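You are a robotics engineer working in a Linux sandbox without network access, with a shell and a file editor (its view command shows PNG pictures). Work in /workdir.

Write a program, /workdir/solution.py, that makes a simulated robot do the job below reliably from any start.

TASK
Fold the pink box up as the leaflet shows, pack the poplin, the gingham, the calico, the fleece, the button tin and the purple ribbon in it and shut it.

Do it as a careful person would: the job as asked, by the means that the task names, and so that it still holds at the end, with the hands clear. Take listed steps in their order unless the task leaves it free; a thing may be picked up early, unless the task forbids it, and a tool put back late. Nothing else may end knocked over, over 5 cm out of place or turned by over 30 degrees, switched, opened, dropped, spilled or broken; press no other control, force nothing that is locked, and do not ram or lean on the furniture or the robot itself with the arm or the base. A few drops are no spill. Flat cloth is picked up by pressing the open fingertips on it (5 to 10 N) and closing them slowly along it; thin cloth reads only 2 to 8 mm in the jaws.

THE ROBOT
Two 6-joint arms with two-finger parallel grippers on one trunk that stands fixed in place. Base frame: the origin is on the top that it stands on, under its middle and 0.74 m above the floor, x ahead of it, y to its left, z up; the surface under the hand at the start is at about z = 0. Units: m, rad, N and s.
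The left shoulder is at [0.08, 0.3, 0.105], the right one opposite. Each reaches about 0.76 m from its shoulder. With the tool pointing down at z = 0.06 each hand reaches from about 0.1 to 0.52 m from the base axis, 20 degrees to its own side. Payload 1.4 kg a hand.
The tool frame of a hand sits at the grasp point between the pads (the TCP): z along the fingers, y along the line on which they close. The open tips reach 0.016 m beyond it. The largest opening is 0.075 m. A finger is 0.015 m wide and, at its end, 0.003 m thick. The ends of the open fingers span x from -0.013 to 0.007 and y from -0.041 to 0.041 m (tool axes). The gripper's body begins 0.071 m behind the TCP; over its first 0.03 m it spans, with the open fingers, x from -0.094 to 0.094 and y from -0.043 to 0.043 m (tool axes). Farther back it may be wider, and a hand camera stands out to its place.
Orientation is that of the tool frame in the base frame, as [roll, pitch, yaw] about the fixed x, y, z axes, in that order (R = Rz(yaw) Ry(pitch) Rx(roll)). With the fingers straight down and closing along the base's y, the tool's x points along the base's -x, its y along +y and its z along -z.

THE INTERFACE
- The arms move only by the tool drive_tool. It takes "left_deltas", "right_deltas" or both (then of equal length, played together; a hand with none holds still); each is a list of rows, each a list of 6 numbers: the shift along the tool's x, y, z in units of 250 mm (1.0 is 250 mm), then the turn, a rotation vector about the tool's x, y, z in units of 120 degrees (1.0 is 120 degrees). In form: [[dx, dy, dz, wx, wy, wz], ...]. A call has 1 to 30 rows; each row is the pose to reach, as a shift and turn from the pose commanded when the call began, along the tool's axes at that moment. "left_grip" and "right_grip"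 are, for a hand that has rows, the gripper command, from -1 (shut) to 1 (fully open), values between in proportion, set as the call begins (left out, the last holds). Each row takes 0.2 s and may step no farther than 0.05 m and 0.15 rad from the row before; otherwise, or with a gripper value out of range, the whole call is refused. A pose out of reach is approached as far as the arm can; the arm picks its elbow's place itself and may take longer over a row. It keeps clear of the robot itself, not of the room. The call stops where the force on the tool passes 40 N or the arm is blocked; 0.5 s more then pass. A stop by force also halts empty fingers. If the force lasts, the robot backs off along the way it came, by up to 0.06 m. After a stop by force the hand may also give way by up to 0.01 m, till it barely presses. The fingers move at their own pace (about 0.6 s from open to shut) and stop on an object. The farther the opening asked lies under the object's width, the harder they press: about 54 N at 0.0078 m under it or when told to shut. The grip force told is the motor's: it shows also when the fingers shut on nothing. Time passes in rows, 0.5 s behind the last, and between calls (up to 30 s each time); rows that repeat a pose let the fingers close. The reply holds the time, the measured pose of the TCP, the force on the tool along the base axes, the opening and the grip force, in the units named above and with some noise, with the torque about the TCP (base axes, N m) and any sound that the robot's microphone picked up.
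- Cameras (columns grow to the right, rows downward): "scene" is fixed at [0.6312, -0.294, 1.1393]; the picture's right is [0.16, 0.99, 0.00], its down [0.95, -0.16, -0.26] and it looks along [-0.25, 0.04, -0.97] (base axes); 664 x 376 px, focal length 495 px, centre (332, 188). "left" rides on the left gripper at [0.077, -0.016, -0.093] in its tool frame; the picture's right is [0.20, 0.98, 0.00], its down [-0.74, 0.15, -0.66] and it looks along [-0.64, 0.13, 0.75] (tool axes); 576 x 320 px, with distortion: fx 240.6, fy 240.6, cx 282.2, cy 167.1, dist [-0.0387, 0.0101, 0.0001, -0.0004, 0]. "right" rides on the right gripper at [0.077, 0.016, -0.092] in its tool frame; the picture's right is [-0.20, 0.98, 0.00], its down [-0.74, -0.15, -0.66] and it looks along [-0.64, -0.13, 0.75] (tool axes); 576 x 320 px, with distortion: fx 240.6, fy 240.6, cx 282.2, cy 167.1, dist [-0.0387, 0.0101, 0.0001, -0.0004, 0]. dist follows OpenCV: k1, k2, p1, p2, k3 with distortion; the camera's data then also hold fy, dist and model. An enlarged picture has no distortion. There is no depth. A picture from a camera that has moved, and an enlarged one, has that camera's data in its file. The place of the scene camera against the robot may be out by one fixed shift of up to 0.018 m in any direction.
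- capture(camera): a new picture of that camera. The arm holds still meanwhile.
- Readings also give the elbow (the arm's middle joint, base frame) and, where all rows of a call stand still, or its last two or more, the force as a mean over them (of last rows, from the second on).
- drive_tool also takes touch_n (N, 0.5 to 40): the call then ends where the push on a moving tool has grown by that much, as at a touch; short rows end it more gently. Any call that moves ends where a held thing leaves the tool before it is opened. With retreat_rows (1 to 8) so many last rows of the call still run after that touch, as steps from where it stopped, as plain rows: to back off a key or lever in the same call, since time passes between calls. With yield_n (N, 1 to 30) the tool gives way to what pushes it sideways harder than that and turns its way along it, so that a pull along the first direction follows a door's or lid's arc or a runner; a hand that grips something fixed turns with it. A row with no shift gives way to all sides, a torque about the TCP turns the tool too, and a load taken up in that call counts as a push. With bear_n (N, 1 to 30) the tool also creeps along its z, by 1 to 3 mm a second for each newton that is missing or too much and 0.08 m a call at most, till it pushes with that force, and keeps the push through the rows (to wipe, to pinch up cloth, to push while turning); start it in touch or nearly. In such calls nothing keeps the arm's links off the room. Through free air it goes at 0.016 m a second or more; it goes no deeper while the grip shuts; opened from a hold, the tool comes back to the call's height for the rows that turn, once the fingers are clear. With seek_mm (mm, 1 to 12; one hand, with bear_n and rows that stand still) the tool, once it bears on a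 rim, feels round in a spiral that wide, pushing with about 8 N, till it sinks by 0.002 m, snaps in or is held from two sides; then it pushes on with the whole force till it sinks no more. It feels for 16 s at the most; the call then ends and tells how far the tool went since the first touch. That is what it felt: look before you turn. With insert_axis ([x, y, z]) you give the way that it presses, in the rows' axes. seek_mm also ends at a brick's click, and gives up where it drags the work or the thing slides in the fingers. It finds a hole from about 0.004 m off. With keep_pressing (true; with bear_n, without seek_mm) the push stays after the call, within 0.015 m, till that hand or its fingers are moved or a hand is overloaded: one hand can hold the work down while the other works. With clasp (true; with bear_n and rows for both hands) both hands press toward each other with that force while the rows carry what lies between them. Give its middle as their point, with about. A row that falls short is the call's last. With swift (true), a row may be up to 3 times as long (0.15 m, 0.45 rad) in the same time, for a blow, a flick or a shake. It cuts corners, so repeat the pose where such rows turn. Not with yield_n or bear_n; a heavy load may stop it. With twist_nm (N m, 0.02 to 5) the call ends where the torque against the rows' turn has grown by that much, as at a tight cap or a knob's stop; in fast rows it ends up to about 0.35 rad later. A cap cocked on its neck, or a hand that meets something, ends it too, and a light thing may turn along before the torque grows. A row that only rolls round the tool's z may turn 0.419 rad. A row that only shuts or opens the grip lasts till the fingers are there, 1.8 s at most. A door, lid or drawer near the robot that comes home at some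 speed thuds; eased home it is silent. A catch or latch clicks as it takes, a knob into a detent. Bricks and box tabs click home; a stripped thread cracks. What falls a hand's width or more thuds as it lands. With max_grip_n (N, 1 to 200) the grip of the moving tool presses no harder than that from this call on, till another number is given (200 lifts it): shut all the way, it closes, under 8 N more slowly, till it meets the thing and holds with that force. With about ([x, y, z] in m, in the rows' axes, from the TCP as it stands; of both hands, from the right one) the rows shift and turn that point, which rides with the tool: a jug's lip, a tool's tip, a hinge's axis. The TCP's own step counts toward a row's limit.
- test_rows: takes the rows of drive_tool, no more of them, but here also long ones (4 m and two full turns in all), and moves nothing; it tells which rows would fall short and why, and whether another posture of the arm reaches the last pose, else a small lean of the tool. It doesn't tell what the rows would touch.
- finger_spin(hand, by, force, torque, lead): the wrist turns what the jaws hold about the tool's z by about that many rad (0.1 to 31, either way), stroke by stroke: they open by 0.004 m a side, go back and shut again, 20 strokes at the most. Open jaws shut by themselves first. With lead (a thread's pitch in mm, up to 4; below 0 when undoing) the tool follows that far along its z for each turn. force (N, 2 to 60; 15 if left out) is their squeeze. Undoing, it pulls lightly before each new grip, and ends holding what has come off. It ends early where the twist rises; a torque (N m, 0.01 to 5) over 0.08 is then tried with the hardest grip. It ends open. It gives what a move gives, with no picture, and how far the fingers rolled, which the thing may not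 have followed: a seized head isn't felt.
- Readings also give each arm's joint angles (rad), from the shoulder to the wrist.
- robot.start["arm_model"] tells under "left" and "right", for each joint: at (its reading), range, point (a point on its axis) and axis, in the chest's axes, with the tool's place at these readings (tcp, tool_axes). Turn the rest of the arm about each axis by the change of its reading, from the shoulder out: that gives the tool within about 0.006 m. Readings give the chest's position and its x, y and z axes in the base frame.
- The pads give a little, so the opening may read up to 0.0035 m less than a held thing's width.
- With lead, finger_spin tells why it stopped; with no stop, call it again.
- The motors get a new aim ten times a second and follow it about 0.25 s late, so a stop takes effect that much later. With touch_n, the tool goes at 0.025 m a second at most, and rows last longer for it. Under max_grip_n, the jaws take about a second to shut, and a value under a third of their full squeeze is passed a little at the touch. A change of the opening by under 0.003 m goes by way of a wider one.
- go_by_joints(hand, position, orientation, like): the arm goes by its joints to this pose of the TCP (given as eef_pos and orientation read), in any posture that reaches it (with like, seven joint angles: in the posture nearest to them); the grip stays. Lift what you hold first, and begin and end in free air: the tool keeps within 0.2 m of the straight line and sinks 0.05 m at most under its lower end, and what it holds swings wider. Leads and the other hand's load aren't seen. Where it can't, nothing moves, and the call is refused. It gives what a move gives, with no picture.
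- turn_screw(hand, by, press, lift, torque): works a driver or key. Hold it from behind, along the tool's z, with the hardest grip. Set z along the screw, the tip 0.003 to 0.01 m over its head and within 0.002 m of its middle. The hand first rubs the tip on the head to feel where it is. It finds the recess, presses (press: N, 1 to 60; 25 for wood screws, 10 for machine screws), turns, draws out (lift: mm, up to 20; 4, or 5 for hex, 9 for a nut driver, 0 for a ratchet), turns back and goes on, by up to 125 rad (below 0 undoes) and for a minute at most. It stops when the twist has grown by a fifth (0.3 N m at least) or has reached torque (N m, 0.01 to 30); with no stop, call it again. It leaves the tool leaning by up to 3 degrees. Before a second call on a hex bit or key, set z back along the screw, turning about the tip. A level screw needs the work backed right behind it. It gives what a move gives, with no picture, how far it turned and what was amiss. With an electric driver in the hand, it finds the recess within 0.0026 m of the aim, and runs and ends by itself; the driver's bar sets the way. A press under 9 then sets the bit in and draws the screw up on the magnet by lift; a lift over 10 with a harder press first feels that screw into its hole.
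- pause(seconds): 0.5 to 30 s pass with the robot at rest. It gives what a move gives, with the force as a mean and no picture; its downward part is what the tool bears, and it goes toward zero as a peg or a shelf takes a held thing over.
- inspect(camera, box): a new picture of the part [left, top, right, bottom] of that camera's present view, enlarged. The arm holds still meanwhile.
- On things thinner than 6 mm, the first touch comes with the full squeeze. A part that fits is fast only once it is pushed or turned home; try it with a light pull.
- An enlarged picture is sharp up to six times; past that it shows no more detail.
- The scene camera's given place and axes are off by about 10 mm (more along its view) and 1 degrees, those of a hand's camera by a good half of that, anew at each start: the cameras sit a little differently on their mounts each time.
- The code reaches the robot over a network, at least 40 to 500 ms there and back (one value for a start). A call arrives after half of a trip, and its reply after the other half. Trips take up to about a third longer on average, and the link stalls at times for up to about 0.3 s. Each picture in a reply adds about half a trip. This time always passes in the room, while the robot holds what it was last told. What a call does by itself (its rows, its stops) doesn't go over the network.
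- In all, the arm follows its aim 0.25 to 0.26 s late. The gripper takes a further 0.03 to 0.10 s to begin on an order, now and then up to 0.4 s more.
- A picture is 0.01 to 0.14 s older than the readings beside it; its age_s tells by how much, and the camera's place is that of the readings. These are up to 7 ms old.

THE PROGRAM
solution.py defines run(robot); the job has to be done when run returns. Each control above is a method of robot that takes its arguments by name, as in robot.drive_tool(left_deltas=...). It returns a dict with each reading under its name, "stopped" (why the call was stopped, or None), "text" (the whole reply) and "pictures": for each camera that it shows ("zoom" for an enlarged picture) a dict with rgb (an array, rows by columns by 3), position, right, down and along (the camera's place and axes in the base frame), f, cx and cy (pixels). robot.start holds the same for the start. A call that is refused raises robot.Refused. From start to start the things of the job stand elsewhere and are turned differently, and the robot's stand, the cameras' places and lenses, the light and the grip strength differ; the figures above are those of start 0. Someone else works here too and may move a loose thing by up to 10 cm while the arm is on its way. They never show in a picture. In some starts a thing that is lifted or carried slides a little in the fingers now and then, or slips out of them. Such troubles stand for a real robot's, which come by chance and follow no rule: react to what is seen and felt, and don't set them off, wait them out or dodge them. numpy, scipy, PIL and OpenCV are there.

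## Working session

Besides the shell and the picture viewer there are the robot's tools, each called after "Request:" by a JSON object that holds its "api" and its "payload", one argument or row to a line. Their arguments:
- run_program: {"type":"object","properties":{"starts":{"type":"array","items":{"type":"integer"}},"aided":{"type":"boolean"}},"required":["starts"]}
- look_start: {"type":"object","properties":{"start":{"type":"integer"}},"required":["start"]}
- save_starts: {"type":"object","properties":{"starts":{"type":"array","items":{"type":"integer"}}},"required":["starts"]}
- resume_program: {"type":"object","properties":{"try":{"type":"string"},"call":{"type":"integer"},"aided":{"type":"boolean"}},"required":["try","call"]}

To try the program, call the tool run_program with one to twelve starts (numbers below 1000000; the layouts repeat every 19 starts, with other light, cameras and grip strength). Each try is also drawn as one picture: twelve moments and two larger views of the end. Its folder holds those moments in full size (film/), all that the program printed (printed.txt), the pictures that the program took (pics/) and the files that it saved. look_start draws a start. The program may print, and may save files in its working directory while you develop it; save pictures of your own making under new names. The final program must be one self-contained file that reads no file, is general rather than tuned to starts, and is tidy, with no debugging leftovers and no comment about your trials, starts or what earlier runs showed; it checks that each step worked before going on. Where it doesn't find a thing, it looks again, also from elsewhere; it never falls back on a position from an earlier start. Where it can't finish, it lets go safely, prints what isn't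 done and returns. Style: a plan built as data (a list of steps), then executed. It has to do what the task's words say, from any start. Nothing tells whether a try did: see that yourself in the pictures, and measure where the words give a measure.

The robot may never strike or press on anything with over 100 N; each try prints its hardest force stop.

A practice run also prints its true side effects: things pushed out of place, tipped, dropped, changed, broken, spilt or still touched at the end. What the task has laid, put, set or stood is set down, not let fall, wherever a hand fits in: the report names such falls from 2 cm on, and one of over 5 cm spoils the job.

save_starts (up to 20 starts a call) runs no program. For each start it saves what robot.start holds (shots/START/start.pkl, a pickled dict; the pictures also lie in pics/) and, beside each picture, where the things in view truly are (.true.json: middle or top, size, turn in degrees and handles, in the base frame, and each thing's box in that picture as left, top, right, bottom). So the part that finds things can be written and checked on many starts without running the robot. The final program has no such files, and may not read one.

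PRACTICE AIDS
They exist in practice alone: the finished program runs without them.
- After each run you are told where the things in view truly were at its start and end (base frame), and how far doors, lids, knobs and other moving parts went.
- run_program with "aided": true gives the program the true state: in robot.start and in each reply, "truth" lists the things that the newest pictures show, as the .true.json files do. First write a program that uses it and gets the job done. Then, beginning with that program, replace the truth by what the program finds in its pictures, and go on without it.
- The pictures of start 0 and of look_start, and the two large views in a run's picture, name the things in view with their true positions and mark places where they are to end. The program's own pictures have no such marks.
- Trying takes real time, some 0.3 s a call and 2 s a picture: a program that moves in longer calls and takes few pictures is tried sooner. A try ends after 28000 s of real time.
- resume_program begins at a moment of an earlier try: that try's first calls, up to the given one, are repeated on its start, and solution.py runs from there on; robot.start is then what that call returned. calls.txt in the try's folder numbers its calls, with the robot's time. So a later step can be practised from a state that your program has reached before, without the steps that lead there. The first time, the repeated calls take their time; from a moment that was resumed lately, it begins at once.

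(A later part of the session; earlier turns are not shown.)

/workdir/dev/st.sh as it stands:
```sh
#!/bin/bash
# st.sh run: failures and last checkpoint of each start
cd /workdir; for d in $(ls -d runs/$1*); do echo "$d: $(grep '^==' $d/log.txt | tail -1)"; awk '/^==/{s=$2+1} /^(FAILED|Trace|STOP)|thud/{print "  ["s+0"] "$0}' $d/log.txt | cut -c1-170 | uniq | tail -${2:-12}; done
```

Request:
{"api": "run_program", "payload": {
  "starts": [41,42,43,45,47,49,57,107,108,109,111,115],
  "aided": true
}}

```text
start 41: the program ran to its end; ended at 1674 s after 768 calls; force stops 0; side effects: none; picture: runs/101_start41/film.png
truly, at the start (base frame, m): pink box middle [0.267, -0.255, 0.002], turned 95.0 degrees; poplin middle [0.402, 0.007, 0.016], turned -163.0 degrees; pink box inside top [0.265, -0.255, 0.003], turned 95.0 degrees; gingham middle [0.294, -0.019, 0.016], turned -168.0 degrees; calico middle [0.383, 0.083, 0.016], turned -169.0 degrees; fleece middle [0.274, 0.056, 0.016], turned -164.0 degrees; button tin middle [0.358, 0.157, 0.017], turned -166.0 degrees; purple ribbon middle [0.261, 0.132, 0.017], turned -166.0 degrees; pink box inner wall middle [0.403, -0.243, 0.002], turned to 0.0 degrees (shut 90.0, open 0.0); pink box wall top middle [0.381, -0.245, 0.002], turned to -0.0 degrees (shut 90.0, open 0.0); pink box front wall middle [0.358, -0.247, 0.002], turned to -0.0 degrees (shut 90.0, open 0.0); pink box left front ear middle [0.369, -0.368, 0.002], turned to 0.0 degrees (shut 90.0, open 0.0); pink box left side middle [0.277, -0.376, 0.002], turned to 0.0 degrees (shut 90.0, open 0.0); pink box right front ear middle [0.349, -0.127, 0.002], turned to 0.0 degrees (shut 90.0, open 0.0); pink box right side middle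 [0.256, -0.134, 0.002], turned to 0.0 degrees (shut 90.0, open 0.0); pink box back wall middle [0.176, -0.263, 0.002], turned to -0.0 degrees (shut 90.0, open 0.0)
truly, at the end (base frame, m): pink box middle [0.298, -0.183, 0.002], turned -92.0 degrees; pink box inside top [0.3, -0.183, 0.003], turned -92.0 degrees; fleece middle [0.308, -0.185, 0.027], turned 178.0 degrees; button tin middle [0.274, -0.121, 0.012], turned 160.0 degrees; purple ribbon middle [0.337, -0.125, 0.012], turned 158.0 degrees; pink box right lid wing middle [0.296, -0.28, 0.025], turned to 86.9 degrees (shut 90.0, open 0.0); pink box right side middle [0.294, -0.284, 0.021], turned to 89.0 degrees (shut 90.0, open 0.0); pink box right front ear middle [0.227, -0.257, 0.021], turned to 89.5 degrees (shut 90.0, open 0.0); pink box wall top middle [0.23, -0.18, 0.041], turned to 88.7 degrees (shut 90.0, open 0.0); pink box lid middle [0.303, -0.183, 0.039], turned to 90.5 degrees (shut 90.0, open 0.0); pink box lid flap middle [0.237, -0.18, 0.022], turned to 89.8 degrees (shut 90.0, open 0.0); pink box inner wall middle [0.234, -0.18, 0.022], turned to 90.3 degrees (shut 90.0, open 0.0); pink box front wall middle [0.226, -0.179, 0.021], turned to 89.2 degrees (shut 90.0, open 0.0); pink box back wall middle [0.37, -0.186, 0.021], turned to 90.6 degrees (shut 90.0, open 0.0); pink box left front ear middle [0.233, -0.102, 0.021], turned to 89.5 degrees (shut 90.0, open 0.0); pink box left lid wing middle [0.305, -0.085, 0.025], turned to 86.9 degrees (shut 90.0, open 0.0)
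truly, parts that move: pink box inner wall turns from 90 (shut) to 0 (open) degrees: 0 at the start, 0 to 109.1 on the way, 90.3 at the end; pink box wall top turns from 90 (shut) to 0 (open) degrees: -0 at the start, -0 to 98.4 on the way, 88.7 at the end; pink box front wall turns from 90 (shut) to 0 (open) degrees: -0 at the start, -3.1 to 90.7 on the way, 89.2 at the end; pink box left front ear turns from 90 (shut) to 0 (open) degrees: 0 at the start, -27.8 to 151.4 on the way, 89.5 at the end; pink box left side turns from 90 (shut) to 0 (open) degrees: 0 at the start, 0 to 147.9 on the way, 89 at the end; pink box right front ear turns from 90 (shut) to 0 (open) degrees: 0 at the start, -28 to 150.9 on the way, 89.5 at the end; pink box right side turns from 90 (shut) to 0 (open) degrees: 0 at the start, 0 to 148.1 on the way, 89 at the end; pink box back wall turns from 90 (shut) to 0 (open) degrees: -0 at the start, -1.4 to 90.7 on the way, 90.6 at the end

start 42: the program ran to its end; ended at 1452 s after 715 calls; force stops 0; side effects: none; picture: runs/101_start42/film.png
truly, at the start (base frame, m): pink box middle [0.268, -0.232, 0.002], turned 81.0 degrees; poplin middle [0.231, 0.073, 0.016], turned 84.0 degrees; pink box inside top [0.267, -0.232, 0.003], turned 81.0 degrees; gingham middle [0.249, 0.183, 0.016], turned 79.0 degrees; calico middle [0.308, 0.061, 0.016], turned 78.0 degrees; fleece middle [0.326, 0.171, 0.016], turned 83.0 degrees; button tin middle [0.386, 0.054, 0.017], turned 81.0 degrees; purple ribbon middle [0.401, 0.153, 0.017], turned 81.0 degrees; pink box inner wall middle [0.403, -0.254, 0.002], turned to 0.0 degrees (shut 90.0, open 0.0); pink box wall top middle [0.381, -0.25, 0.002], turned to -0.0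 degrees (shut 90.0, open 0.0); pink box front wall middle [0.358, -0.247, 0.002], turned to -0.0 degrees (shut 90.0, open 0.0); pink box left front ear middle [0.341, -0.366, 0.002], turned to 0.0 degrees (shut 90.0, open 0.0); pink box left side middle [0.249, -0.352, 0.002], turned to 0.0 degrees (shut 90.0, open 0.0); pink box right front ear middle [0.378, -0.127, 0.002], turned to 0.0 degrees (shut 90.0, open 0.0); goods board middle [0.317, 0.116, 0.004], turned 81.0 degrees; pink box right side middle [0.287, -0.113, 0.002], turned to 0.0 degrees (shut 90.0, open 0.0)
truly, at the end (base frame, m): pink box middle [0.301, -0.184, 0.002], turned -87.0 degrees; pink box inside top [0.303, -0.184, 0.003], turned -87.0 degrees; calico middle [0.307, -0.183, 0.011], turned 5.0 degrees; fleece middle [0.299, -0.185, 0.027], turned 2.0 degrees; button tin middle [0.332, -0.127, 0.012], turned 66.0 degrees; purple ribbon middle [0.276, -0.127, 0.012], turned 41.0 degrees; pink box right lid wing middle [0.308, -0.282, 0.024], turned to 87.0 degrees (shut 90.0, open 0.0); pink box right side middle [0.306, -0.286, 0.021], turned to 89.0 degrees (shut 90.0, open 0.0); pink box wall top middle [0.233, -0.188, 0.041], turned to 87.8 degrees (shut 90.0, open 0.0); pink box lid middle [0.306, -0.184, 0.039], turned to 90.8 degrees (shut 90.0, open 0.0); pink box lid flap middle [0.24, -0.188, 0.022], turned to 89.6 degrees (shut 90.0, open 0.0); pink box inner wall middle [0.237, -0.188, 0.022], turned to 91.2 degrees (shut 90.0, open 0.0); pink box front wall middle [0.229, -0.188, 0.021], turned to 89.2 degrees (shut 90.0, open 0.0); pink box back wall middle [0.372, -0.181, 0.021], turned to 90.6 degrees (shut 90.0, open 0.0); pink box left front ear middle [0.229, -0.11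, 0.021], turned to 89.5 degrees (shut 90.0, open 0.0); pink box left lid wing middle [0.299, -0.087, 0.024], turned to 86.9 degrees (shut 90.0, open 0.0)
truly, parts that move: pink box inner wall turns from 90 (shut) to 0 (open) degrees: 0 at the start, 0 to 108.3 on the way, 91.2 at the end; pink box wall top turns from 90 (shut) to 0 (open) degrees: -0 at the start, -0 to 98.6 on the way, 87.8 at the end; pink box front wall turns from 90 (shut) to 0 (open) degrees: -0 at the start, -0.4 to 90.8 on the way, 89.2 at the end; pink box left front ear turns from 90 (shut) to 0 (open) degrees: 0 at the start, -31.2 to 151.5 on the way, 89.5 at the end; pink box left side turns from 90 (shut) to 0 (open) degrees: 0 at the start, 0 to 148.8 on the way, 89 at the end; pink box right front ear turns from 90 (shut) to 0 (open) degrees: 0 at the start, -27.8 to 150.9 on the way, 89.5 at the end; pink box right side turns from 90 (shut) to 0 (open) degrees: 0 at the start, 0 to 147.7 on the way, 89 at the end; pink box back wall turns from 90 (shut) to 0 (open) degrees: -0 at the start, -1 to 90.7 on the way, 90.6 at the end

start 43: the program ran to its end; ended at 1684 s after 780 calls; force stops 0; side effects: none; picture: runs/101_start43/film.png
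truly, at the start (base frame, m): pink box middle [0.337, -0.27, 0.002], turned 71.0 degrees; poplin middle [0.226, 0.141, 0.016], turned 5.0 degrees; pink box inside top [0.335, -0.269, 0.003], turned 71.0 degrees; gingham middle [0.338, 0.144, 0.016], turned 0.0 degrees; calico middle [0.229, 0.063, 0.016], turned -1.0 degrees; fleece middle [0.341, 0.066, 0.016], turned 4.0 degrees; button tin middle [0.238, -0.015, 0.017], turned 2.0 degrees; purple ribbon middle [0.338, -0.011, 0.017], turned 2.0 degrees; pink box front wall middle [0.423, -0.3, 0.002], turned to -0.0 degrees (shut 90.0, open 0.0); pink box wall top middle [0.445, -0.307, 0.002], turned to -0.0 degrees (shut 90.0, open 0.0); pink box inner wall middle [0.466, -0.314, 0.002], turned to 0.0 degrees (shut 90.0, open 0.0); pink box left front ear middle [0.385, -0.414, 0.002], turned to 0.0 degrees (shut 90.0, open 0.0); pink box right front ear middle [0.464, -0.186, 0.002], turned to 0.0 degrees (shut 90.0, open 0.0); pink box left side middle [0.298, -0.385, 0.002], turned to 0.0 degrees (shut 90.0, open 0.0); pink box right side middle [0.376, -0.155, 0.002], turned to 0.0 degrees (shut 90.0, open 0.0); pink box back wall middle [0.251, -0.24, 0.002], turned to -0.0 degrees (shut 90.0, open 0.0)
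truly, at the end (base frame, m): pink box middle [0.316, -0.183, 0.002], turned -89.0 degrees; poplin middle [0.317, -0.124, 0.011], turned 0.0 degrees; pink box inside top [0.317, -0.183, 0.003], turned -89.0 degrees; gingham middle [0.323, -0.124, 0.027], turned 1.0 degrees; calico middle [0.322, -0.18, 0.011], turned 3.0 degrees; fleece middle [0.32, -0.18, 0.027], turned 2.0 degrees; pink box right lid wing middle [0.32, -0.28, 0.024], turned to 87.0 degrees (shut 90.0, open 0.0); pink box right side middle [0.318, -0.284, 0.021], turned to 89.1 degrees (shut 90.0, open 0.0); pink box wall top middle [0.247, -0.184, 0.041], turned to 89.5 degrees (shut 90.0, open 0.0); pink box lid middle [0.32, -0.183, 0.039], turned to 90.9 degrees (shut 90.0, open 0.0); pink box lid flap middle [0.254, -0.184, 0.022], turned to 89.5 degrees (shut 90.0, open 0.0); pink box inner wall middle [0.251, -0.184, 0.022], turned to 89.5 degrees (shut 90.0, open 0.0); pink box front wall middle [0.244, -0.184, 0.021], turned to 89.2 degrees (shut 90.0, open 0.0); pink box back wall middle [0.387, -0.181, 0.021], turned to 90.6 degrees (shut 90.0, open 0.0); pink box left front ear middle [0.246, -0.106, 0.021], turned to 89.5 degrees (shut 90.0, open 0.0); pink box left lid wing middle [0.316, -0.085, 0.024], turned to 87.0 degrees (shut 90.0, open 0.0)
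truly, parts that move: pink box front wall turns from 90 (shut) to 0 (open) degrees: -0 at the start, -0.1 to 90.9 on the way, 89.2 at the end; pink box wall top turns from 90 (shut) to 0 (open) degrees: -0 at the start, -0 to 98.6 on the way, 89.5 at the end; pink box inner wall turns from 90 (shut) to 0 (open) degrees: 0 at the start, 0 to 108 on the way, 89.5 at the end; pink box left front ear turns from 90 (shut) to 0 (open) degrees: 0 at the start, -31.6 to 140.1 on the way, 89.5 at the end; pink box right front ear turns from 90 (shut) to 0 (open) degrees: 0 at the start, -31.5 to 150.7 on the way, 89.5 at the end; pink box left side turns from 90 (shut) to 0 (open) degrees: 0 at the start, 0 to 148.9 on the way, 89.1 at the end; pink box right side turns from 90 (shut) to 0 (open) degrees: 0 at the start, 0 to 148.8 on the way, 89.1 at the end; pink box back wall turns from 90 (shut) to 0 (open) degrees: -0 at the start, -0.9 to 90.7 on the way, 90.6 at the end

start 45: the program ran to its end; ended at 1760 s after 933 calls; force stops 1, the hardest at 40 N; side effects: none; picture: runs/101_start45/film.png
truly, at the start (base frame, m): pink box middle [0.293, -0.303, 0.002], turned -157.0 degrees; poplin middle [0.285, 0.23, 0.016], turned -27.0 degrees; pink box inside top [0.293, -0.304, 0.003], turned -157.0 degrees; gingham middle [0.382, 0.173, 0.016], turned -32.0 degrees; calico middle [0.246, 0.162, 0.016], turned -33.0 degrees; fleece middle [0.343, 0.106, 0.016], turned -28.0 degrees; button tin middle [0.213, 0.091, 0.017], turned -30.0 degrees; purple ribbon middle [0.299, 0.042, 0.017], turned -30.0 degrees; pink box left side middle [0.405, -0.256, 0.002], turned to 0.0 degrees (shut 90.0, open 0.0); pink box left back ear middle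 [0.439, -0.339, 0.002], turned to 0.0 degrees (shut 90.0, open 0.0); pink box back wall middle [0.328, -0.387, 0.002], turned to -0.0 degrees (shut 90.0, open 0.0); pink box left front ear middle [0.369, -0.171, 0.002], turned to 0.0 degrees (shut 90.0, open 0.0); pink box left lid wing middle [0.465, -0.425, 0.002], turned to 0.0 degrees (shut 90.0, open 0.0); pink box front wall middle [0.258, -0.218, 0.002], turned to -0.0 degrees (shut 90.0, open 0.0); pink box lid middle [0.361, -0.466, 0.002], turned to 0.0 degrees (shut 90.0, open 0.0); pink box wall top middle [0.249, -0.197, 0.002], turned to -0.0 degrees (shut 90.0, open 0.0)
truly, at the end (base frame, m): pink box middle [0.308, -0.168, 0.002], turned -90.0 degrees; poplin middle [0.313, -0.11, 0.011], turned -179.0 degrees; pink box inside top [0.309, -0.168, 0.003], turned -90.0 degrees; calico middle [0.313, -0.111, 0.027], turned 179.0 degrees; pink box right lid wing middle [0.31, -0.266, 0.025], turned to 86.9 degrees (shut 90.0, open 0.0); pink box right side middle [0.308, -0.27, 0.021], turned to 89.0 degrees (shut 90.0, open 0.0); pink box right front ear middle [0.239, -0.246, 0.021], turned to 89.5 degrees (shut 90.0, open 0.0); pink box wall top middle [0.239, -0.168, 0.041], turned to 88.7 degrees (shut 90.0, open 0.0); pink box lid middle [0.312, -0.168, 0.039], turned to 90.6 degrees (shut 90.0, open 0.0); pink box lid flap middle [0.246, -0.168, 0.022], turned to 89.8 degrees (shut 90.0, open 0.0); pink box inner wall middle [0.243, -0.168, 0.022], turned to 90.2 degrees (shut 90.0, open 0.0); pink box front wall middle [0.236, -0.168, 0.021], turned to 89.2 degrees (shut 90.0, open 0.0); pink box back wall middle [0.379, -0.168, 0.021], turned to 90.6 degrees (shut 90.0, open 0.0); pink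 box left front ear middle [0.239, -0.09, 0.021], turned to 89.5 degrees (shut 90.0, open 0.0); pink box left lid wing middle [0.31, -0.07, 0.025], turned to 87.0 degrees (shut 90.0, open 0.0); pink box left side middle [0.308, -0.066, 0.021], turned to 89.0 degrees (shut 90.0, open 0.0)
truly, parts that move: pink box left side turns from 90 (shut) to 0 (open) degrees: 0 at the start, -0.1 to 148.2 on the way, 89 at the end; pink box left back ear turns from 90 (shut) to 0 (open) degrees: 0 at the start, -29.1 to 153.1 on the way, 90.5 at the end; pink box back wall turns from 90 (shut) to 0 (open) degrees: -0 at the start, -1.1 to 90.7 on the way, 90.6 at the end; pink box left front ear turns from 90 (shut) to 0 (open) degrees: 0 at the start, -28.4 to 152.6 on the way, 89.5 at the end; pink box left lid wing turns from 90 (shut) to 0 (open) degrees: 0 at the start, 0 to 99 on the way, 87 at the end; pink box front wall turns from 90 (shut) to 0 (open) degrees: -0 at the start, -0.4 to 91 on the way, 89.2 at the end; pink box lid turns from 90 (shut) to 0 (open) degrees: 0 at the start, -0.9 to 90.6 on the way, 90.6 at the end; pink box wall top turns from 90 (shut) to 0 (open) degrees: -0 at the start, -0 to 98.5 on the way, 88.7 at the end

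start 47: the program ran to its end; ended at 1754 s after 803 calls; force stops 1, the hardest at 40 N; side effects: none; picture: runs/101_start47/film.png
truly, at the start (base frame, m): pink box middle [0.255, -0.36, 0.002], turned 170.0 degrees; poplin middle [0.14, 0.035, 0.016], turned 10.0 degrees; pink box inside top [0.255, -0.362, 0.003], turned 170.0 degrees; gingham middle [0.251, 0.047, 0.016], turned 5.0 degrees; calico middle [0.149, -0.042, 0.016], turned 4.0 degrees; fleece middle [0.261, -0.03, 0.016], turned 9.0 degrees; button tin middle [0.165, -0.119, 0.017], turned 7.0 degrees; purple ribbon middle [0.264, -0.107, 0.017], turned 7.0 degrees; pink box left front ear middle [0.39, -0.29, 0.002], turned to 0.0 degrees (shut 90.0, open 0.0); pink box left side middle [0.375, -0.381, 0.002], turned to 0.0 degrees (shut 90.0, open 0.0); pink box front wall middle [0.271, -0.27, 0.002], turned to -0.0 degrees (shut 90.0, open 0.0); pink box wall top middle [0.275, -0.247, 0.002], turned to -0.0 degrees (shut 90.0, open 0.0); pink box inner wall middle [0.278, -0.225, 0.002], turned to 0.0 degrees (shut 90.0, open 0.0); pink box left back ear middle [0.359, -0.47, 0.002], turned to 0.0 degrees (shut 90.0, open 0.0); pink box back wall middle [0.24, -0.45, 0.002], turned to -0.0 degrees (shut 90.0, open 0.0); pink box right front ear middle [0.152, -0.248, 0.002], turned to 0.0 degrees (shut 90.0, open 0.0)
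truly, at the end (base frame, m): pink box middle [0.317, -0.266, 0.002], turned -85.0 degrees; poplin middle [0.331, -0.328, 0.011], turned -173.0 degrees; pink box inside top [0.319, -0.266, 0.003], turned -85.0 degrees; gingham middle [0.332, -0.325, 0.027], turned 4.0 degrees; calico middle [0.327, -0.267, 0.011], turned 7.0 degrees; fleece middle [0.325, -0.269, 0.027], turned 3.0 degrees; button tin middle [0.291, -0.212, 0.012], turned 34.0 degrees; purple ribbon middle [0.347, -0.206, 0.012], turned -19.0 degrees; pink box wall top middle [0.249, -0.272, 0.041], turned to 88.1 degrees (shut 90.0, open 0.0); pink box inner wall middle [0.253, -0.272, 0.022], turned to 90.8 degrees (shut 90.0, open 0.0); pink box front wall middle [0.246, -0.272, 0.021], turned to 89.2 degrees (shut 90.0, open 0.0); pink box left side middle [0.308, -0.165, 0.021], turned to 91.5 degrees (shut 90.0, open 0.0); pink box right lid wing middle [0.482, -0.357, 0.071], turned to 51.4 degrees (shut 90.0, open 0.0); pink box lid flap middle [0.523, -0.247, 0.11], turned to 89.3 degrees (shut 90.0, open 0.0); pink box left back ear middle [0.378, -0.181, 0.02], turned to 89.9 degrees (shut 90.0, open 0.0); pink box lid middle [0.476, -0.251, 0.06], turned to -0.6 degrees (shut 90.0, open 0.0)
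truly, parts that move: pink box left front ear turns from 90 (shut) to 0 (open) degrees: 0 at the start, -30.4 to 151.7 on the way, 89.5 at the end; pink box left side turns from 90 (shut) to 0 (open) degrees: 0 at the start, 0 to 148.6 on the way, 91.5 at the end; pink box front wall turns from 90 (shut) to 0 (open) degrees: -0 at the start, -0.5 to 90 on the way, 89.2 at the end; pink box wall top turns from 90 (shut) to 0 (open) degrees: -0 at the start, -0 to 98.2 on the way, 88.1 at the end; pink box inner wall turns from 90 (shut) to 0 (open) degrees: 0 at the start, 0 to 107.3 on the way, 90.8 at the end; pink box left back ear turns from 90 (shut) to 0 (open) degrees: 0 at the start, -31.1 to 152.3 on the way, 89.9 at the end; pink box back wall turns from 90 (shut) to 0 (open) degrees: -0 at the start, -1.4 to 77.7 on the way, 34.2 at the end; pink box right front ear turns from 90 (shut) to 0 (open) degrees: 0 at the start, -31.1 to 150.7 on the way, 89.5 at the end

start 49: the program ran to its end; ended at 1716 s after 798 calls; force stops 0; side effects: none; picture: runs/101_start49/film.png
truly, at the start (base frame, m): pink box middle [0.315, -0.271, 0.002], turned 99.0 degrees; poplin middle [0.289, -0.027, 0.016], turned 138.0 degrees; gingham middle [0.211, 0.054, 0.016], turned 133.0 degrees; calico middle [0.345, 0.028, 0.016], turned 132.0 degrees; fleece middle [0.267, 0.109, 0.016], turned 137.0 degrees; button tin middle [0.396, 0.087, 0.017], turned 135.0 degrees; purple ribbon middle [0.326, 0.158, 0.017], turned 135.0 degrees; pink box front wall middle [0.405, -0.257, 0.002], turned to -0.0 degrees (shut 90.0, open 0.0); pink box wall top middle [0.427, -0.253, 0.002], turned to -0.0 degrees (shut 90.0, open 0.0); pink box inner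 wall middle [0.449, -0.25, 0.002], turned to 0.0 degrees (shut 90.0, open 0.0); pink box left front ear middle [0.425, -0.376, 0.002], turned to 0.0 degrees (shut 90.0, open 0.0); pink box left side middle [0.333, -0.39, 0.002], turned to 0.0 degrees (shut 90.0, open 0.0); pink box right front ear middle [0.387, -0.137, 0.002], turned to 0.0 degrees (shut 90.0, open 0.0); pink box back wall middle [0.224, -0.285, 0.002], turned to -0.0 degrees (shut 90.0, open 0.0); pink box right side middle [0.296, -0.151, 0.002], turned to 0.0 degrees (shut 90.0, open 0.0); pink box left back ear middle [0.244, -0.404, 0.002], turned to 0.0 degrees (shut 90.0, open 0.0)
truly, at the end (base frame, m): pink box middle [0.308, -0.204, 0.002], turned -87.0 degrees; pink box inside top [0.309, -0.204, 0.003], turned -87.0 degrees; calico middle [0.315, -0.203, 0.011], turned 7.0 degrees; fleece middle [0.318, -0.203, 0.027], turned -175.0 degrees; button tin middle [0.284, -0.149, 0.012], turned 152.0 degrees; pink box right lid wing middle [0.316, -0.301, 0.024], turned to 87.0 degrees (shut 90.0, open 0.0); pink box wall top middle [0.239, -0.208, 0.041], turned to 90.0 degrees (shut 90.0, open 0.0); pink box right side middle [0.314, -0.305, 0.021], turned to 89.1 degrees (shut 90.0, open 0.0); pink box lid middle [0.312, -0.203, 0.039], turned to 91.0 degrees (shut 90.0, open 0.0); pink box lid flap middle [0.246, -0.207, 0.021], turned to 89.4 degrees (shut 90.0, open 0.0); pink box front wall middle [0.236, -0.208, 0.021], turned to 89.2 degrees (shut 90.0, open 0.0); pink box back wall middle [0.379, -0.199, 0.021], turned to 90.6 degrees (shut 90.0, open 0.0); pink box left front ear middle [0.235, -0.131, 0.021], turned to 89.5 degrees (shut 90.0, open 0.0); pink box left lid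 wing middle [0.304, -0.106, 0.024], turned to 87.0 degrees (shut 90.0, open 0.0); pink box left side middle [0.302, -0.102, 0.021], turned to 89.4 degrees (shut 90.0, open 0.0); goods board middle [0.305, 0.069, 0.004], turned 134.0 degrees
truly, parts that move: pink box front wall turns from 90 (shut) to 0 (open) degrees: -0 at the start, -0.1 to 89.9 on the way, 89.2 at the end; pink box wall top turns from 90 (shut) to 0 (open) degrees: -0 at the start, -0 to 98.1 on the way, 90 at the end; pink box inner wall turns from 90 (shut) to 0 (open) degrees: 0 at the start, 0 to 109.1 on the way, 88.9 at the end; pink box left front ear turns from 90 (shut) to 0 (open) degrees: 0 at the start, -29.9 to 150.9 on the way, 89.5 at the end; pink box left side turns from 90 (shut) to 0 (open) degrees: 0 at the start, 0 to 148.5 on the way, 89.4 at the end; pink box right front ear turns from 90 (shut) to 0 (open) degrees: 0 at the start, -28.6 to 150.8 on the way, 89.5 at the end; pink box back wall turns from 90 (shut) to 0 (open) degrees: -0 at the start, -1.3 to 90.7 on the way, 90.6 at the end; pink box right side turns from 90 (shut) to 0 (open) degrees: 0 at the start, 0 to 148.2 on the way, 89.1 at the end

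start 57: the program ran to its end; ended at 1641 s after 776 calls; force stops 0; side effects: none; picture: runs/101_start57/film.png
truly, at the start (base frame, m): pink box middle [0.357, -0.29, 0.002], turned -179.0 degrees; poplin middle [0.311, 0.153, 0.016], turned -5.0 degrees; pink box inside top [0.357, -0.292, 0.003], turned -179.0 degrees; gingham middle [0.421, 0.137, 0.016], turned -10.0 degrees; calico middle [0.3, 0.076, 0.016], turned -11.0 degrees; fleece middle [0.411, 0.06, 0.016], turned -6.0 degrees; button tin middle [0.296, -0.003, 0.017], turned -8.0 degrees; purple ribbon middle [0.395, -0.016, 0.017], turned -8.0 degrees; pink box left side middle [0.479, -0.289, 0.002], turned to 0.0 degrees (shut 90.0, open 0.0); pink box back wall middle [0.358, -0.382, 0.002], turned to -0.0 degrees (shut 90.0, open 0.0); pink box front wall middle [0.356, -0.199, 0.002], turned to -0.0 degrees (shut 90.0, open 0.0); pink box left back ear middle [0.479, -0.379, 0.002], turned to 0.0 degrees (shut 90.0, open 0.0); pink box left front ear middle [0.477, -0.197, 0.002], turned to 0.0 degrees (shut 90.0, open 0.0); pink box wall top middle [0.356, -0.176, 0.002], turned to -0.0 degrees (shut 90.0, open 0.0); pink box inner wall middle [0.356, -0.154, 0.002], turned to 0.0 degrees (shut 90.0, open 0.0); pink box right side middle [0.236, -0.292, 0.002], turned to 0.0 degrees (shut 90.0, open 0.0)
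truly, at the end (base frame, m): pink box middle [0.297, -0.185, 0.002], turned -88.0 degrees; poplin middle [0.302, -0.126, 0.011], turned 5.0 degrees; pink box inside top [0.299, -0.185, 0.003], turned -88.0 degrees; gingham middle [0.302, -0.127, 0.027], turned 2.0 degrees; calico middle [0.307, -0.186, 0.011], turned 180.0 degrees; fleece middle [0.306, -0.183, 0.027], turned 2.0 degrees; pink box left lid wing middle [0.296, -0.088, 0.024], turned to 87.0 degrees (shut 90.0, open 0.0); pink box left front ear middle [0.226, -0.11, 0.021], turned to 89.5 degrees (shut 90.0, open 0.0); pink box left side middle [0.293, -0.084, 0.021], turned to 89.1 degrees (shut 90.0, open 0.0); pink box wall top middle [0.229, -0.188, 0.041], turned to 88.1 degrees (shut 90.0, open 0.0); pink box lid middle [0.302, -0.185, 0.039], turned to 90.9 degrees (shut 90.0, open 0.0); pink box lid flap middle [0.236, -0.188, 0.022], turned to 89.5 degrees (shut 90.0, open 0.0); pink box inner wall middle [0.232, -0.188, 0.022], turned to 90.8 degrees (shut 90.0, open 0.0); pink box front wall middle [0.225, -0.188, 0.021], turned to 89.2 degrees (shut 90.0, open 0.0); pink box back wall middle [0.368, -0.183, 0.021], turned to 90.6 degrees (shut 90.0, open 0.0); pink box right lid wing middle [0.303, -0.283, 0.024], turned to 87.0 degrees (shut 90.0, open 0.0)
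truly, parts that move: pink box left side turns from 90 (shut) to 0 (open) degrees: 0 at the start, 0 to 148.3 on the way, 89.1 at the end; pink box back wall turns from 90 (shut) to 0 (open) degrees: -0 at the start, -1.3 to 90.7 on the way, 90.6 at the end; pink box front wall turns from 90 (shut) to 0 (open) degrees: -0 at the start, -0.1 to 90.7 on the way, 89.2 at the end; pink box left back ear turns from 90 (shut) to 0 (open) degrees: 0 at the start, -29.7 to 151.9 on the way, 89.7 at the end; pink box left front ear turns from 90 (shut) to 0 (open) degrees: 0 at the start, -28.9 to 152.2 on the way, 89.5 at the end; pink box wall top turns from 90 (shut) to 0 (open) degrees: -0 at the start, -0 to 98.4 on the way, 88.1 at the end; pink box inner wall turns from 90 (shut) to 0 (open) degrees: 0 at the start, 0 to 108.7 on the way, 90.8 at the end; pink box right side turns from 90 (shut) to 0 (open) degrees: 0 at the start, 0 to 147.9 on the way, 89.1 at the end

start 107: the program ran to its end; ended at 1401 s after 760 calls; force stops 0; side effects: none; picture: runs/101_start107/film.png
truly, at the start (base frame, m): pink box middle [0.339, -0.307, 0.002], turned 81.0 degrees; poplin middle [0.307, -0.052, 0.016], turned -152.0 degrees; pink box inside top [0.337, -0.307, 0.003], turned 81.0 degrees; gingham middle [0.205, -0.098, 0.016], turned -157.0 degrees; calico middle [0.275, 0.018, 0.016], turned -158.0 degrees; fleece middle [0.173, -0.027, 0.016], turned -153.0 degrees; button tin middle [0.237, 0.087, 0.017], turned -155.0 degrees; purple ribbon middle [0.146, 0.045, 0.017], turned -155.0 degrees; pink box front wall middle [0.429, -0.322, 0.002], turned to -0.0 degrees (shut 90.0, open 0.0); pink box wall top middle [0.452, -0.325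, 0.002], turned to -0.0 degrees (shut 90.0, open 0.0); pink box inner wall middle [0.474, -0.329, 0.002], turned to 0.0 degrees (shut 90.0, open 0.0); pink box right front ear middle [0.45, -0.203, 0.002], turned to 0.0 degrees (shut 90.0, open 0.0); pink box right side middle [0.359, -0.187, 0.002], turned to 0.0 degrees (shut 90.0, open 0.0); pink box left front ear middle [0.411, -0.441, 0.002], turned to 0.0 degrees (shut 90.0, open 0.0); pink box back wall middle [0.249, -0.292, 0.002], turned to -0.0 degrees (shut 90.0, open 0.0); pink box left side middle [0.32, -0.427, 0.002], turned to 0.0 degrees (shut 90.0, open 0.0)
truly, at the end (base frame, m): pink box middle [0.304, -0.246, 0.002], turned -91.0 degrees; poplin middle [0.311, -0.188, 0.011], turned 177.0 degrees; pink box inside top [0.306, -0.246, 0.003], turned -91.0 degrees; gingham middle [0.312, -0.188, 0.027], turned 179.0 degrees; calico middle [0.311, -0.246, 0.011], turned 179.0 degrees; fleece middle [0.309, -0.244, 0.027], turned 178.0 degrees; pink box left lid wing middle [0.309, -0.148, 0.024], turned to 87.0 degrees (shut 90.0, open 0.0); pink box left side middle [0.307, -0.144, 0.021], turned to 89.1 degrees (shut 90.0, open 0.0); pink box left front ear middle [0.238, -0.166, 0.021], turned to 89.5 degrees (shut 90.0, open 0.0); pink box lid middle [0.309, -0.246, 0.039], turned to 91.0 degrees (shut 90.0, open 0.0); pink box wall top middle [0.236, -0.244, 0.041], turned to 88.6 degrees (shut 90.0, open 0.0); pink box lid flap middle [0.243, -0.244, 0.021], turned to 89.4 degrees (shut 90.0, open 0.0); pink box inner wall middle [0.24, -0.244, 0.022], turned to 90.3 degrees (shut 90.0, open 0.0); pink box front wall middle [0.232, -0.244, 0.021], turned to 89.2 degrees (shut 90.0, open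 0.0); pink box back wall middle [0.376, -0.247, 0.021], turned to 90.6 degrees (shut 90.0, open 0.0); goods board middle [0.224, -0.005, 0.004], turned -155.0 degrees
truly, parts that move: pink box front wall turns from 90 (shut) to 0 (open) degrees: -0 at the start, -0.2 to 89.9 on the way, 89.2 at the end; pink box wall top turns from 90 (shut) to 0 (open) degrees: -0 at the start, -0 to 98.1 on the way, 88.6 at the end; pink box inner wall turns from 90 (shut) to 0 (open) degrees: 0 at the start, 0 to 109.2 on the way, 90.3 at the end; pink box right front ear turns from 90 (shut) to 0 (open) degrees: 0 at the start, -27.8 to 151 on the way, 89.5 at the end; pink box right side turns from 90 (shut) to 0 (open) degrees: 0 at the start, 0 to 147.9 on the way, 89.1 at the end; pink box left front ear turns from 90 (shut) to 0 (open) degrees: 0 at the start, -32.4 to 151.5 on the way, 89.5 at the end; pink box back wall turns from 90 (shut) to 0 (open) degrees: -0 at the start, -1.4 to 90.7 on the way, 90.6 at the end; pink box left side turns from 90 (shut) to 0 (open) degrees: 0 at the start, 0 to 149 on the way, 89.1 at the end

start 108: the program ran to its end; ended at 1510 s after 799 calls; force stops 1, the hardest at 40 N; side effects: none; picture: runs/101_start108/film.png
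truly, at the start (base frame, m): pink box middle [0.338, -0.276, 0.002], turned -158.0 degrees; poplin middle [0.132, 0.081, 0.016], turned 36.0 degrees; pink box inside top [0.338, -0.277, 0.003], turned -158.0 degrees; gingham middle [0.227, 0.141, 0.016], turned 31.0 degrees; calico middle [0.175, 0.015, 0.016], turned 30.0 degrees; fleece middle [0.269, 0.076, 0.016], turned 35.0 degrees; button tin middle [0.223, -0.047, 0.017], turned 33.0 degrees; purple ribbon middle [0.306, 0.008, 0.017], turned 33.0 degrees; pink box back wall middle [0.373, -0.36, 0.002], turned to -0.0 degrees (shut 90.0, open 0.0); pink box left side middle [0.45, -0.23, 0.002], turned to 0.0 degrees (shut 90.0, open 0.0); pink box left back ear middle [0.484, -0.313, 0.002], turned to 0.0 degrees (shut 90.0, open 0.0); pink box front wall middle [0.303, -0.192, 0.002], turned to -0.0 degrees (shut 90.0, open 0.0); pink box lid middle [0.406, -0.44, 0.002], turned to -0.0 degrees (shut 90.0, open 0.0); pink box left lid wing middle [0.51, -0.399, 0.002], turned to 0.0 degrees (shut 90.0, open 0.0); pink box left front ear middle [0.414, -0.144, 0.002], turned to 0.0 degrees (shut 90.0, open 0.0); pink box wall top middle [0.294, -0.17, 0.002], turned to -0.0 degrees (shut 90.0, open 0.0)
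truly, at the end (base frame, m): pink box middle [0.293, -0.211, 0.002], turned -88.0 degrees; poplin middle [0.3, -0.151, 0.011], turned -178.0 degrees; pink box inside top [0.295, -0.211, 0.003], turned -88.0 degrees; gingham middle [0.298, -0.151, 0.027], turned 4.0 degrees; calico middle [0.302, -0.21, 0.011], turned 2.0 degrees; fleece middle [0.3, -0.21, 0.027], turned 1.0 degrees; pink box wall top middle [0.225, -0.213, 0.041], turned to 86.0 degrees (shut 90.0, open 0.0); pink box right lid wing middle [0.298, -0.309, 0.024], turned to 87.0 degrees (shut 90.0, open 0.0); pink box right side middle [0.296, -0.313, 0.021], turned to 89.1 degrees (shut 90.0, open 0.0); pink box lid middle [0.298, -0.211, 0.039], turned to 91.1 degrees (shut 90.0, open 0.0); pink box inner wall middle [0.229, -0.213, 0.022], turned to 92.9 degrees (shut 90.0, open 0.0); pink box lid flap middle [0.232, -0.213, 0.021], turned to 89.5 degrees (shut 90.0, open 0.0); pink box front wall middle [0.221, -0.213, 0.021], turned to 89.2 degrees (shut 90.0, open 0.0); pink box back wall middle [0.365, -0.21, 0.021], turned to 90.6 degrees (shut 90.0, open 0.0); pink box left front ear middle [0.223, -0.136, 0.021], turned to 89.5 degrees (shut 90.0, open 0.0); pink box left lid wing middle [0.293, -0.114, 0.024], turned to 87.0 degrees (shut 90.0, open 0.0)
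truly, parts that move: pink box back wall turns from 90 (shut) to 0 (open) degrees: -0 at the start, -1.2 to 90.7 on the way, 90.6 at the end; pink box left side turns from 90 (shut) to 0 (open) degrees: 0 at the start, 0 to 147.9 on the way, 89.1 at the end; pink box left back ear turns from 90 (shut) to 0 (open) degrees: 0 at the start, -28 to 151.8 on the way, 89.6 at the end; pink box front wall turns from 90 (shut) to 0 (open) degrees: -0 at the start, -0.2 to 90.7 on the way, 89.2 at the end; pink box lid turns from 90 (shut) to 0 (open) degrees: -0 at the start, -0.7 to 91.1 on the way, 91.1 at the end; pink box left lid wing turns from 90 (shut) to 0 (open) degrees: 0 at the start, 0 to 97.8 on the way, 87 at the end; pink box left front ear turns from 90 (shut) to 0 (open) degrees: 0 at the start, -27.8 to 151.4 on the way, 89.5 at the end; pink box wall top turns from 90 (shut) to 0 (open) degrees: -0 at the start, -0.1 to 98.6 on the way, 86 at the end

start 109: the program ran to its end; ended at 1276 s after 620 calls; force stops 0; side effects: none; picture: runs/101_start109/film.png
truly, at the start (base frame, m): pink box middle [0.253, -0.203, 0.002], turned 67.0 degrees; poplin middle [0.42, 0.175, 0.016], turned -124.0 degrees; pink box inside top [0.251, -0.203, 0.003], turned 67.0 degrees; gingham middle [0.352, 0.086, 0.016], turned -129.0 degrees; calico middle [0.357, 0.222, 0.016], turned -130.0 degrees; fleece middle [0.29, 0.133, 0.016], turned -125.0 degrees; button tin middle [0.291, 0.264, 0.017], turned -127.0 degrees; purple ribbon middle [0.232, 0.184, 0.017], turned -127.0 degrees; pink box inner wall middle [0.379, -0.256, 0.002], turned to 0.0 degrees (shut 90.0, open 0.0); pink box wall top middle [0.358, -0.247, 0.002],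 turned to -0.0 degrees (shut 90.0, open 0.0); pink box front wall middle [0.337, -0.239, 0.002], turned to -0.0 degrees (shut 90.0, open 0.0); pink box left front ear middle [0.291, -0.351, 0.002], turned to 0.0 degrees (shut 90.0, open 0.0); goods board middle [0.324, 0.177, 0.004], turned -127.0 degrees; pink box right front ear middle [0.385, -0.128, 0.002], turned to 0.0 degrees (shut 90.0, open 0.0); pink box left side middle [0.206, -0.315, 0.002], turned to 0.0 degrees (shut 90.0, open 0.0); pink box right side middle [0.3, -0.092, 0.002], turned to 0.0 degrees (shut 90.0, open 0.0)
truly, at the end (base frame, m): pink box middle [0.303, -0.173, 0.002], turned -85.0 degrees; poplin middle [0.302, -0.113, 0.011], turned -172.0 degrees; pink box inside top [0.304, -0.173, 0.003], turned -85.0 degrees; gingham middle [0.311, -0.171, 0.011], turned -176.0 degrees; calico middle [0.357, 0.222, 0.016], turned -130.0 degrees; fleece middle [0.29, 0.133, 0.016], turned -125.0 degrees; button tin middle [0.291, 0.264, 0.017], turned -127.0 degrees; purple ribbon middle [0.232, 0.184, 0.017], turned -127.0 degrees; pink box right front ear middle [0.241, -0.256, 0.021], turned to 89.5 degrees (shut 90.0, open 0.0); pink box right side middle [0.311, -0.274, 0.021], turned to 88.7 degrees (shut 90.0, open 0.0); pink box wall top middle [0.234, -0.179, 0.041], turned to 86.6 degrees (shut 90.0, open 0.0); pink box inner wall middle [0.238, -0.178, 0.022], turned to 92.3 degrees (shut 90.0, open 0.0); pink box front wall middle [0.231, -0.179, 0.021], turned to 89.2 degrees (shut 90.0, open 0.0); pink box right back ear middle [0.378, -0.246, 0.021], turned to 88.8 degrees (shut 90.0, open 0.0); pink box right lid wing middle [0.467, -0.265, 0.07], turned to 50.7 degrees (shut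 90.0, open 0.0); pink box back wall middle [0.39, -0.165, 0.012], turned to 33.4 degrees (shut 90.0, open 0.0)
truly, parts that move: pink box inner wall turns from 90 (shut) to 0 (open) degrees: 0 at the start, 0 to 109.9 on the way, 92.3 at the end; pink box wall top turns from 90 (shut) to 0 (open) degrees: -0 at the start, -0.1 to 98.3 on the way, 86.6 at the end; pink box front wall turns from 90 (shut) to 0 (open) degrees: -0 at the start, -0.2 to 90.6 on the way, 89.2 at the end; pink box left front ear turns from 90 (shut) to 0 (open) degrees: 0 at the start, -27.8 to 151.1 on the way, 89.5 at the end; pink box right front ear turns from 90 (shut) to 0 (open) degrees: 0 at the start, -27.8 to 150.7 on the way, 89.5 at the end; pink box left side turns from 90 (shut) to 0 (open) degrees: 0 at the start, 0 to 147.8 on the way, 89.1 at the end; pink box right side turns from 90 (shut) to 0 (open) degrees: 0 at the start, 0 to 147.8 on the way, 88.7 at the end; pink box left back ear turns from 90 (shut) to 0 (open) degrees: 0 at the start, -27.8 to 149.4 on the way, 88.2 at the end

start 111: the program ran to its end; ended at 664 s after 388 calls; force stops 0; side effects: none; picture: runs/101_start111/film.png
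truly, at the start (base frame, m): pink box middle [0.267, -0.214, 0.002], turned 83.0 degrees; poplin middle [0.356, 0.011, 0.016], turned 158.0 degrees; pink box inside top [0.265, -0.214, 0.003], turned 83.0 degrees; gingham middle [0.255, 0.059, 0.016], turned 153.0 degrees; calico middle [0.389, 0.081, 0.016], turned 152.0 degrees; fleece middle [0.288, 0.13, 0.016], turned 157.0 degrees; button tin middle [0.416, 0.155, 0.017], turned 155.0 degrees; pink box inner wall middle [0.402, -0.231, 0.002], turned to 0.0 degrees (shut 90.0, open 0.0); pink box wall top middle [0.38, -0.228, 0.002], turned to -0.0 degrees (shut 90.0, open 0.0); pink box left front ear middle [0.344, -0.345, 0.002], turned to 0.0 degrees (shut 90.0, open 0.0); pink box front wall middle [0.357, -0.225, 0.002], turned to -0.0 degrees (shut 90.0, open 0.0); pink box left side middle [0.252, -0.334, 0.002], turned to 0.0 degrees (shut 90.0, open 0.0); goods board middle [0.338, 0.105, 0.004], turned 155.0 degrees; pink box right front ear middle [0.374, -0.105, 0.002], turned to 0.0 degrees (shut 90.0, open 0.0); pink box right side middle [0.282, -0.093, 0.002], turned to 0.0 degrees (shut 90.0, open 0.0); pink box left back ear middle [0.162, -0.322, 0.002], turned to 0.0 degrees (shut 90.0, open 0.0)
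truly, at the end (base frame, m): pink box middle [0.364, -0.398, 0.002], turned -173.0 degrees; poplin middle [0.356, 0.011, 0.016], turned 158.0 degrees; pink box inside top [0.364, -0.4, 0.003], turned -173.0 degrees; gingham middle [0.255, 0.059, 0.016], turned 153.0 degrees; calico middle [0.389, 0.081, 0.016], turned 152.0 degrees; fleece middle [0.288, 0.13, 0.016], turned 157.0 degrees; button tin middle [0.416, 0.155, 0.017], turned 155.0 degrees; purple ribbon middle [0.326, 0.197, 0.017], turned 155.0 degrees; pink box inner wall middle [0.352, -0.301, 0.057], turned to 1.1 degrees (shut 90.0, open 0.0); pink box wall top middle [0.352, -0.301, 0.035], turned to 39.4 degrees (shut 90.0, open 0.0); pink box front wall middle [0.354, -0.314, 0.016], turned to 49.3 degrees (shut 90.0, open 0.0); pink box left front ear middle [0.434, -0.319, 0.023], turned to 85.7 degrees (shut 90.0, open 0.0); pink box right front ear middle [0.277, -0.339, 0.023], turned to 89.4 degrees (shut 90.0, open 0.0); pink box left side middle [0.466, -0.385, 0.021], turned to 84.6 degrees (shut 90.0, open 0.0); pink box right side middle [0.261, -0.41, 0.021], turned to 85.3 degrees (shut 90.0, open 0.0); pink box back wall middle [0.375, -0.488, 0.002], turned to -0.0 degrees (shut 90.0, open 0.0)
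truly, parts that move: pink box inner wall turns from 90 (shut) to 0 (open) degrees: 0 at the start, 0 to 9.9 on the way, 1.1 at the end; pink box wall top turns from 90 (shut) to 0 (open) degrees: -0 at the start, -0 to 74.5 on the way, 39.4 at the end; pink box left front ear turns from 90 (shut) to 0 (open) degrees: 0 at the start, -31.3 to 144 on the way, 85.7 at the end; pink box front wall turns from 90 (shut) to 0 (open) degrees: -0 at the start, -0.4 to 89 on the way, 49.3 at the end; pink box left side turns from 90 (shut) to 0 (open) degrees: 0 at the start, 0 to 148.8 on the way, 84.6 at the end; pink box right front ear turns from 90 (shut) to 0 (open) degrees: 0 at the start, -29.5 to 150.4 on the way, 89.4 at the end; pink box right side turns from 90 (shut) to 0 (open) degrees: 0 at the start, 0 to 148.4 on the way, 85.3 at the end; pink box left back ear turns from 90 (shut) to 0 (open) degrees: 0 at the start, -32 to 0.3 on the way, -15.6 at the end

start 115: the program ran to its end; ended at 1354 s after 735 calls; force stops 0; side effects: none; picture: runs/101_start115/film.png
truly, at the start (base frame, m): pink box middle [0.29, -0.253, 0.002], turned 83.0 degrees; poplin middle [0.37, 0.06, 0.016], turned -116.0 degrees; gingham middle [0.314, -0.037, 0.016], turned -121.0 degrees; calico middle [0.302, 0.099, 0.016], turned -122.0 degrees; fleece middle [0.246, 0.001, 0.016], turned -117.0 degrees; button tin middle [0.231, 0.132, 0.017], turned -119.0 degrees; purple ribbon middle [0.182, 0.044, 0.017], turned -119.0 degrees; pink box wall top middle [0.403, -0.267, 0.002], turned to -0.0 degrees (shut 90.0, open 0.0); pink box front wall middle [0.38, -0.264, 0.002], turned to -0.0 degrees (shut 90.0, open 0.0); pink box inner wall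 middle [0.425, -0.269, 0.002], turned to 0.0 degrees (shut 90.0, open 0.0); pink box left front ear middle [0.367, -0.384, 0.002], turned to 0.0 degrees (shut 90.0, open 0.0); pink box left side middle [0.275, -0.373, 0.002], turned to 0.0 degrees (shut 90.0, open 0.0); pink box right front ear middle [0.396, -0.144, 0.002], turned to 0.0 degrees (shut 90.0, open 0.0); pink box right side middle [0.304, -0.133, 0.002], turned to 0.0 degrees (shut 90.0, open 0.0); pink box back wall middle [0.199, -0.242, 0.002], turned to -0.0 degrees (shut 90.0, open 0.0); pink box left back ear middle [0.185, -0.362, 0.002], turned to 0.0 degrees (shut 90.0, open 0.0)
truly, at the end (base frame, m): pink box middle [0.303, -0.207, 0.002], turned -89.0 degrees; pink box inside top [0.305, -0.207, 0.003], turned -89.0 degrees; calico middle [0.311, -0.207, 0.011], turned -180.0 degrees; button tin middle [0.278, -0.148, 0.012], turned -156.0 degrees; purple ribbon middle [0.337, -0.147, 0.012], turned -94.0 degrees; pink box right lid wing middle [0.308, -0.305, 0.024], turned to 86.9 degrees (shut 90.0, open 0.0); pink box wall top middle [0.235, -0.209, 0.041], turned to 90.3 degrees (shut 90.0, open 0.0); pink box right side middle [0.306, -0.309, 0.021], turned to 89.0 degrees (shut 90.0, open 0.0); pink box lid middle [0.308, -0.207, 0.039], turned to 90.7 degrees (shut 90.0, open 0.0); pink box lid flap middle [0.242, -0.208, 0.022], turned to 89.7 degrees (shut 90.0, open 0.0); pink box front wall middle [0.232, -0.209, 0.021], turned to 89.2 degrees (shut 90.0, open 0.0); pink box back wall middle [0.375, -0.205, 0.021], turned to 90.6 degrees (shut 90.0, open 0.0); pink box left front ear middle [0.233, -0.131, 0.021], turned to 89.5 degrees (shut 90.0, open 0.0); pink box left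 lid wing middle [0.303, -0.109, 0.024], turned to 87.0 degrees (shut 90.0, open 0.0); pink box left side middle [0.301, -0.105, 0.021], turned to 89.0 degrees (shut 90.0, open 0.0); goods board middle [0.275, 0.05, 0.004], turned -119.0 degrees
truly, parts that move: pink box wall top turns from 90 (shut) to 0 (open) degrees: -0 at the start, -0 to 98.2 on the way, 90.3 at the end; pink box front wall turns from 90 (shut) to 0 (open) degrees: -0 at the start, -0.3 to 90.1 on the way, 89.2 at the end; pink box inner wall turns from 90 (shut) to 0 (open) degrees: 0 at the start, 0 to 107.5 on the way, 88.7 at the end; pink box left front ear turns from 90 (shut) to 0 (open) degrees: 0 at the start, -29.1 to 151.6 on the way, 89.5 at the end; pink box left side turns from 90 (shut) to 0 (open) degrees: 0 at the start, 0 to 148.3 on the way, 89 at the end; pink box right front ear turns from 90 (shut) to 0 (open) degrees: 0 at the start, -27.8 to 150.4 on the way, 89.5 at the end; pink box right side turns from 90 (shut) to 0 (open) degrees: 0 at the start, 0 to 147.7 on the way, 89 at the end; pink box back wall turns from 90 (shut) to 0 (open) degrees: -0 at the start, -0.9 to 90.7 on the way, 90.6 at the end
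```

```bash
cd /workdir && dev/st.sh 101 40 | grep -v 'left the tool\|something has slipped' | cut -c1-150
```

```text
runs/101_start107: == 24 shut the lid call 760 t 1401.3
  [21] FAILED 647 transfer the button tin does not lie where it was put
runs/101_start108: == 24 shut the lid call 799 t 1509.5
  [10] STOP 410 stopped in row 2 (right hand): the force on the tool passed its limit at 40 N (the readings are from after the stop); the commanded po
  [10] FAILED 410 move_together a move was cut short (stopped in row 2 (right hand): the force on the tool passed its limit at 40 N (the readings are 
runs/101_start109: == 17 pack the poplin call 573 t 1189.4
  [18] FAILED 598 transfer the gingham does not lie where it was put
  [18] FAILED 604 pass_on the gingham is out of reach
  [18] FAILED 608 pass_on the gingham is out of reach
  [18] FAILED 612 pass_on the gingham is out of reach
  [18] FAILED 616 pass_on the gingham is out of reach
  [18] FAILED 620 pass_on the gingham is out of reach
  [18] Trace pass_on:1755 < pack:1765 < carry_out:1880 <run_path>.Failed: the gingham is out of reach
runs/101_start111: == 9 bend the front wall over call 344 t 601.8
  [10] FAILED 348 check_box the box has moved
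  [10] FAILED 356 check_box the box has moved
  [10] FAILED 364 check_box the box has moved
  [10] FAILED 372 check_box the box has moved
  [10] FAILED 380 check_box the box has moved
  [10] FAILED 388 check_box the box has moved
  [10] Trace check_box:1446 < come_to_box:1450 < follow:1569 < roll:1582 < carry_out:1880 <run_path>.Failed: the box has moved
runs/101_start115: == 24 shut the lid call 735 t 1354.2
runs/101_start41: == 24 shut the lid call 768 t 1673.4
  [17] FAILED 561 check_box the box has moved
runs/101_start42: == 24 shut the lid call 715 t 1451.7
runs/101_start43: == 24 shut the lid call 780 t 1683.6
runs/101_start45: == 24 shut the lid call 933 t 1760.4
  [1] STOP 107 stopped in row 6 (right hand): the force on the tool passed its limit at 40 N (the readings are from after the stop); the commanded pos
  [1] FAILED 107 move_together a move was cut short (stopped in row 6 (right hand): the force on the tool passed its limit at 40 N (the readings are f
  [21] FAILED 775 pick the fingers do not get down beside the button tin
  [21] FAILED 793 pick the fingers do not get down beside the button tin
  [21] FAILED 824 transfer the button tin does not lie where it was put
runs/101_start47: == 22 pack the purple ribbon call 779 t 1706.4
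  [10] STOP 381 stopped in row 2 (right hand): the force on the tool passed its limit at 40 N (the readings are from after the stop); the commanded po
  [10] FAILED 381 move_together a move was cut short (stopped in row 2 (right hand): the force on the tool passed its limit at 40 N (the readings are 
  [19] FAILED 665 easiest the work is out of the left arm's reach
  [23] FAILED 793 move_together a move was cut short (out of reach)
  [23] FAILED 795 move_together a move was cut short (out of reach)
  [23] FAILED 797 move_together a move was cut short (out of reach)
  [23] FAILED 799 move_together a move was cut short (out of reach)
  [23] FAILED 801 move_together a move was cut short (out of reach)
  [23] FAILED 803 move_together a move was cut short (out of reach)
  [23] Trace move_together:310 < _move:1949 < move:281 < let_go:1377 < recover:1385 < carry_out:1875 <run_path>.Failed: a move was cut short (out of r
runs/101_start49: == 24 shut the lid call 798 t 1715.9
  [17] FAILED 585 pinch the jaws have missed the card
runs/101_start57: == 24 shut the lid call 776 t 1641.3
```

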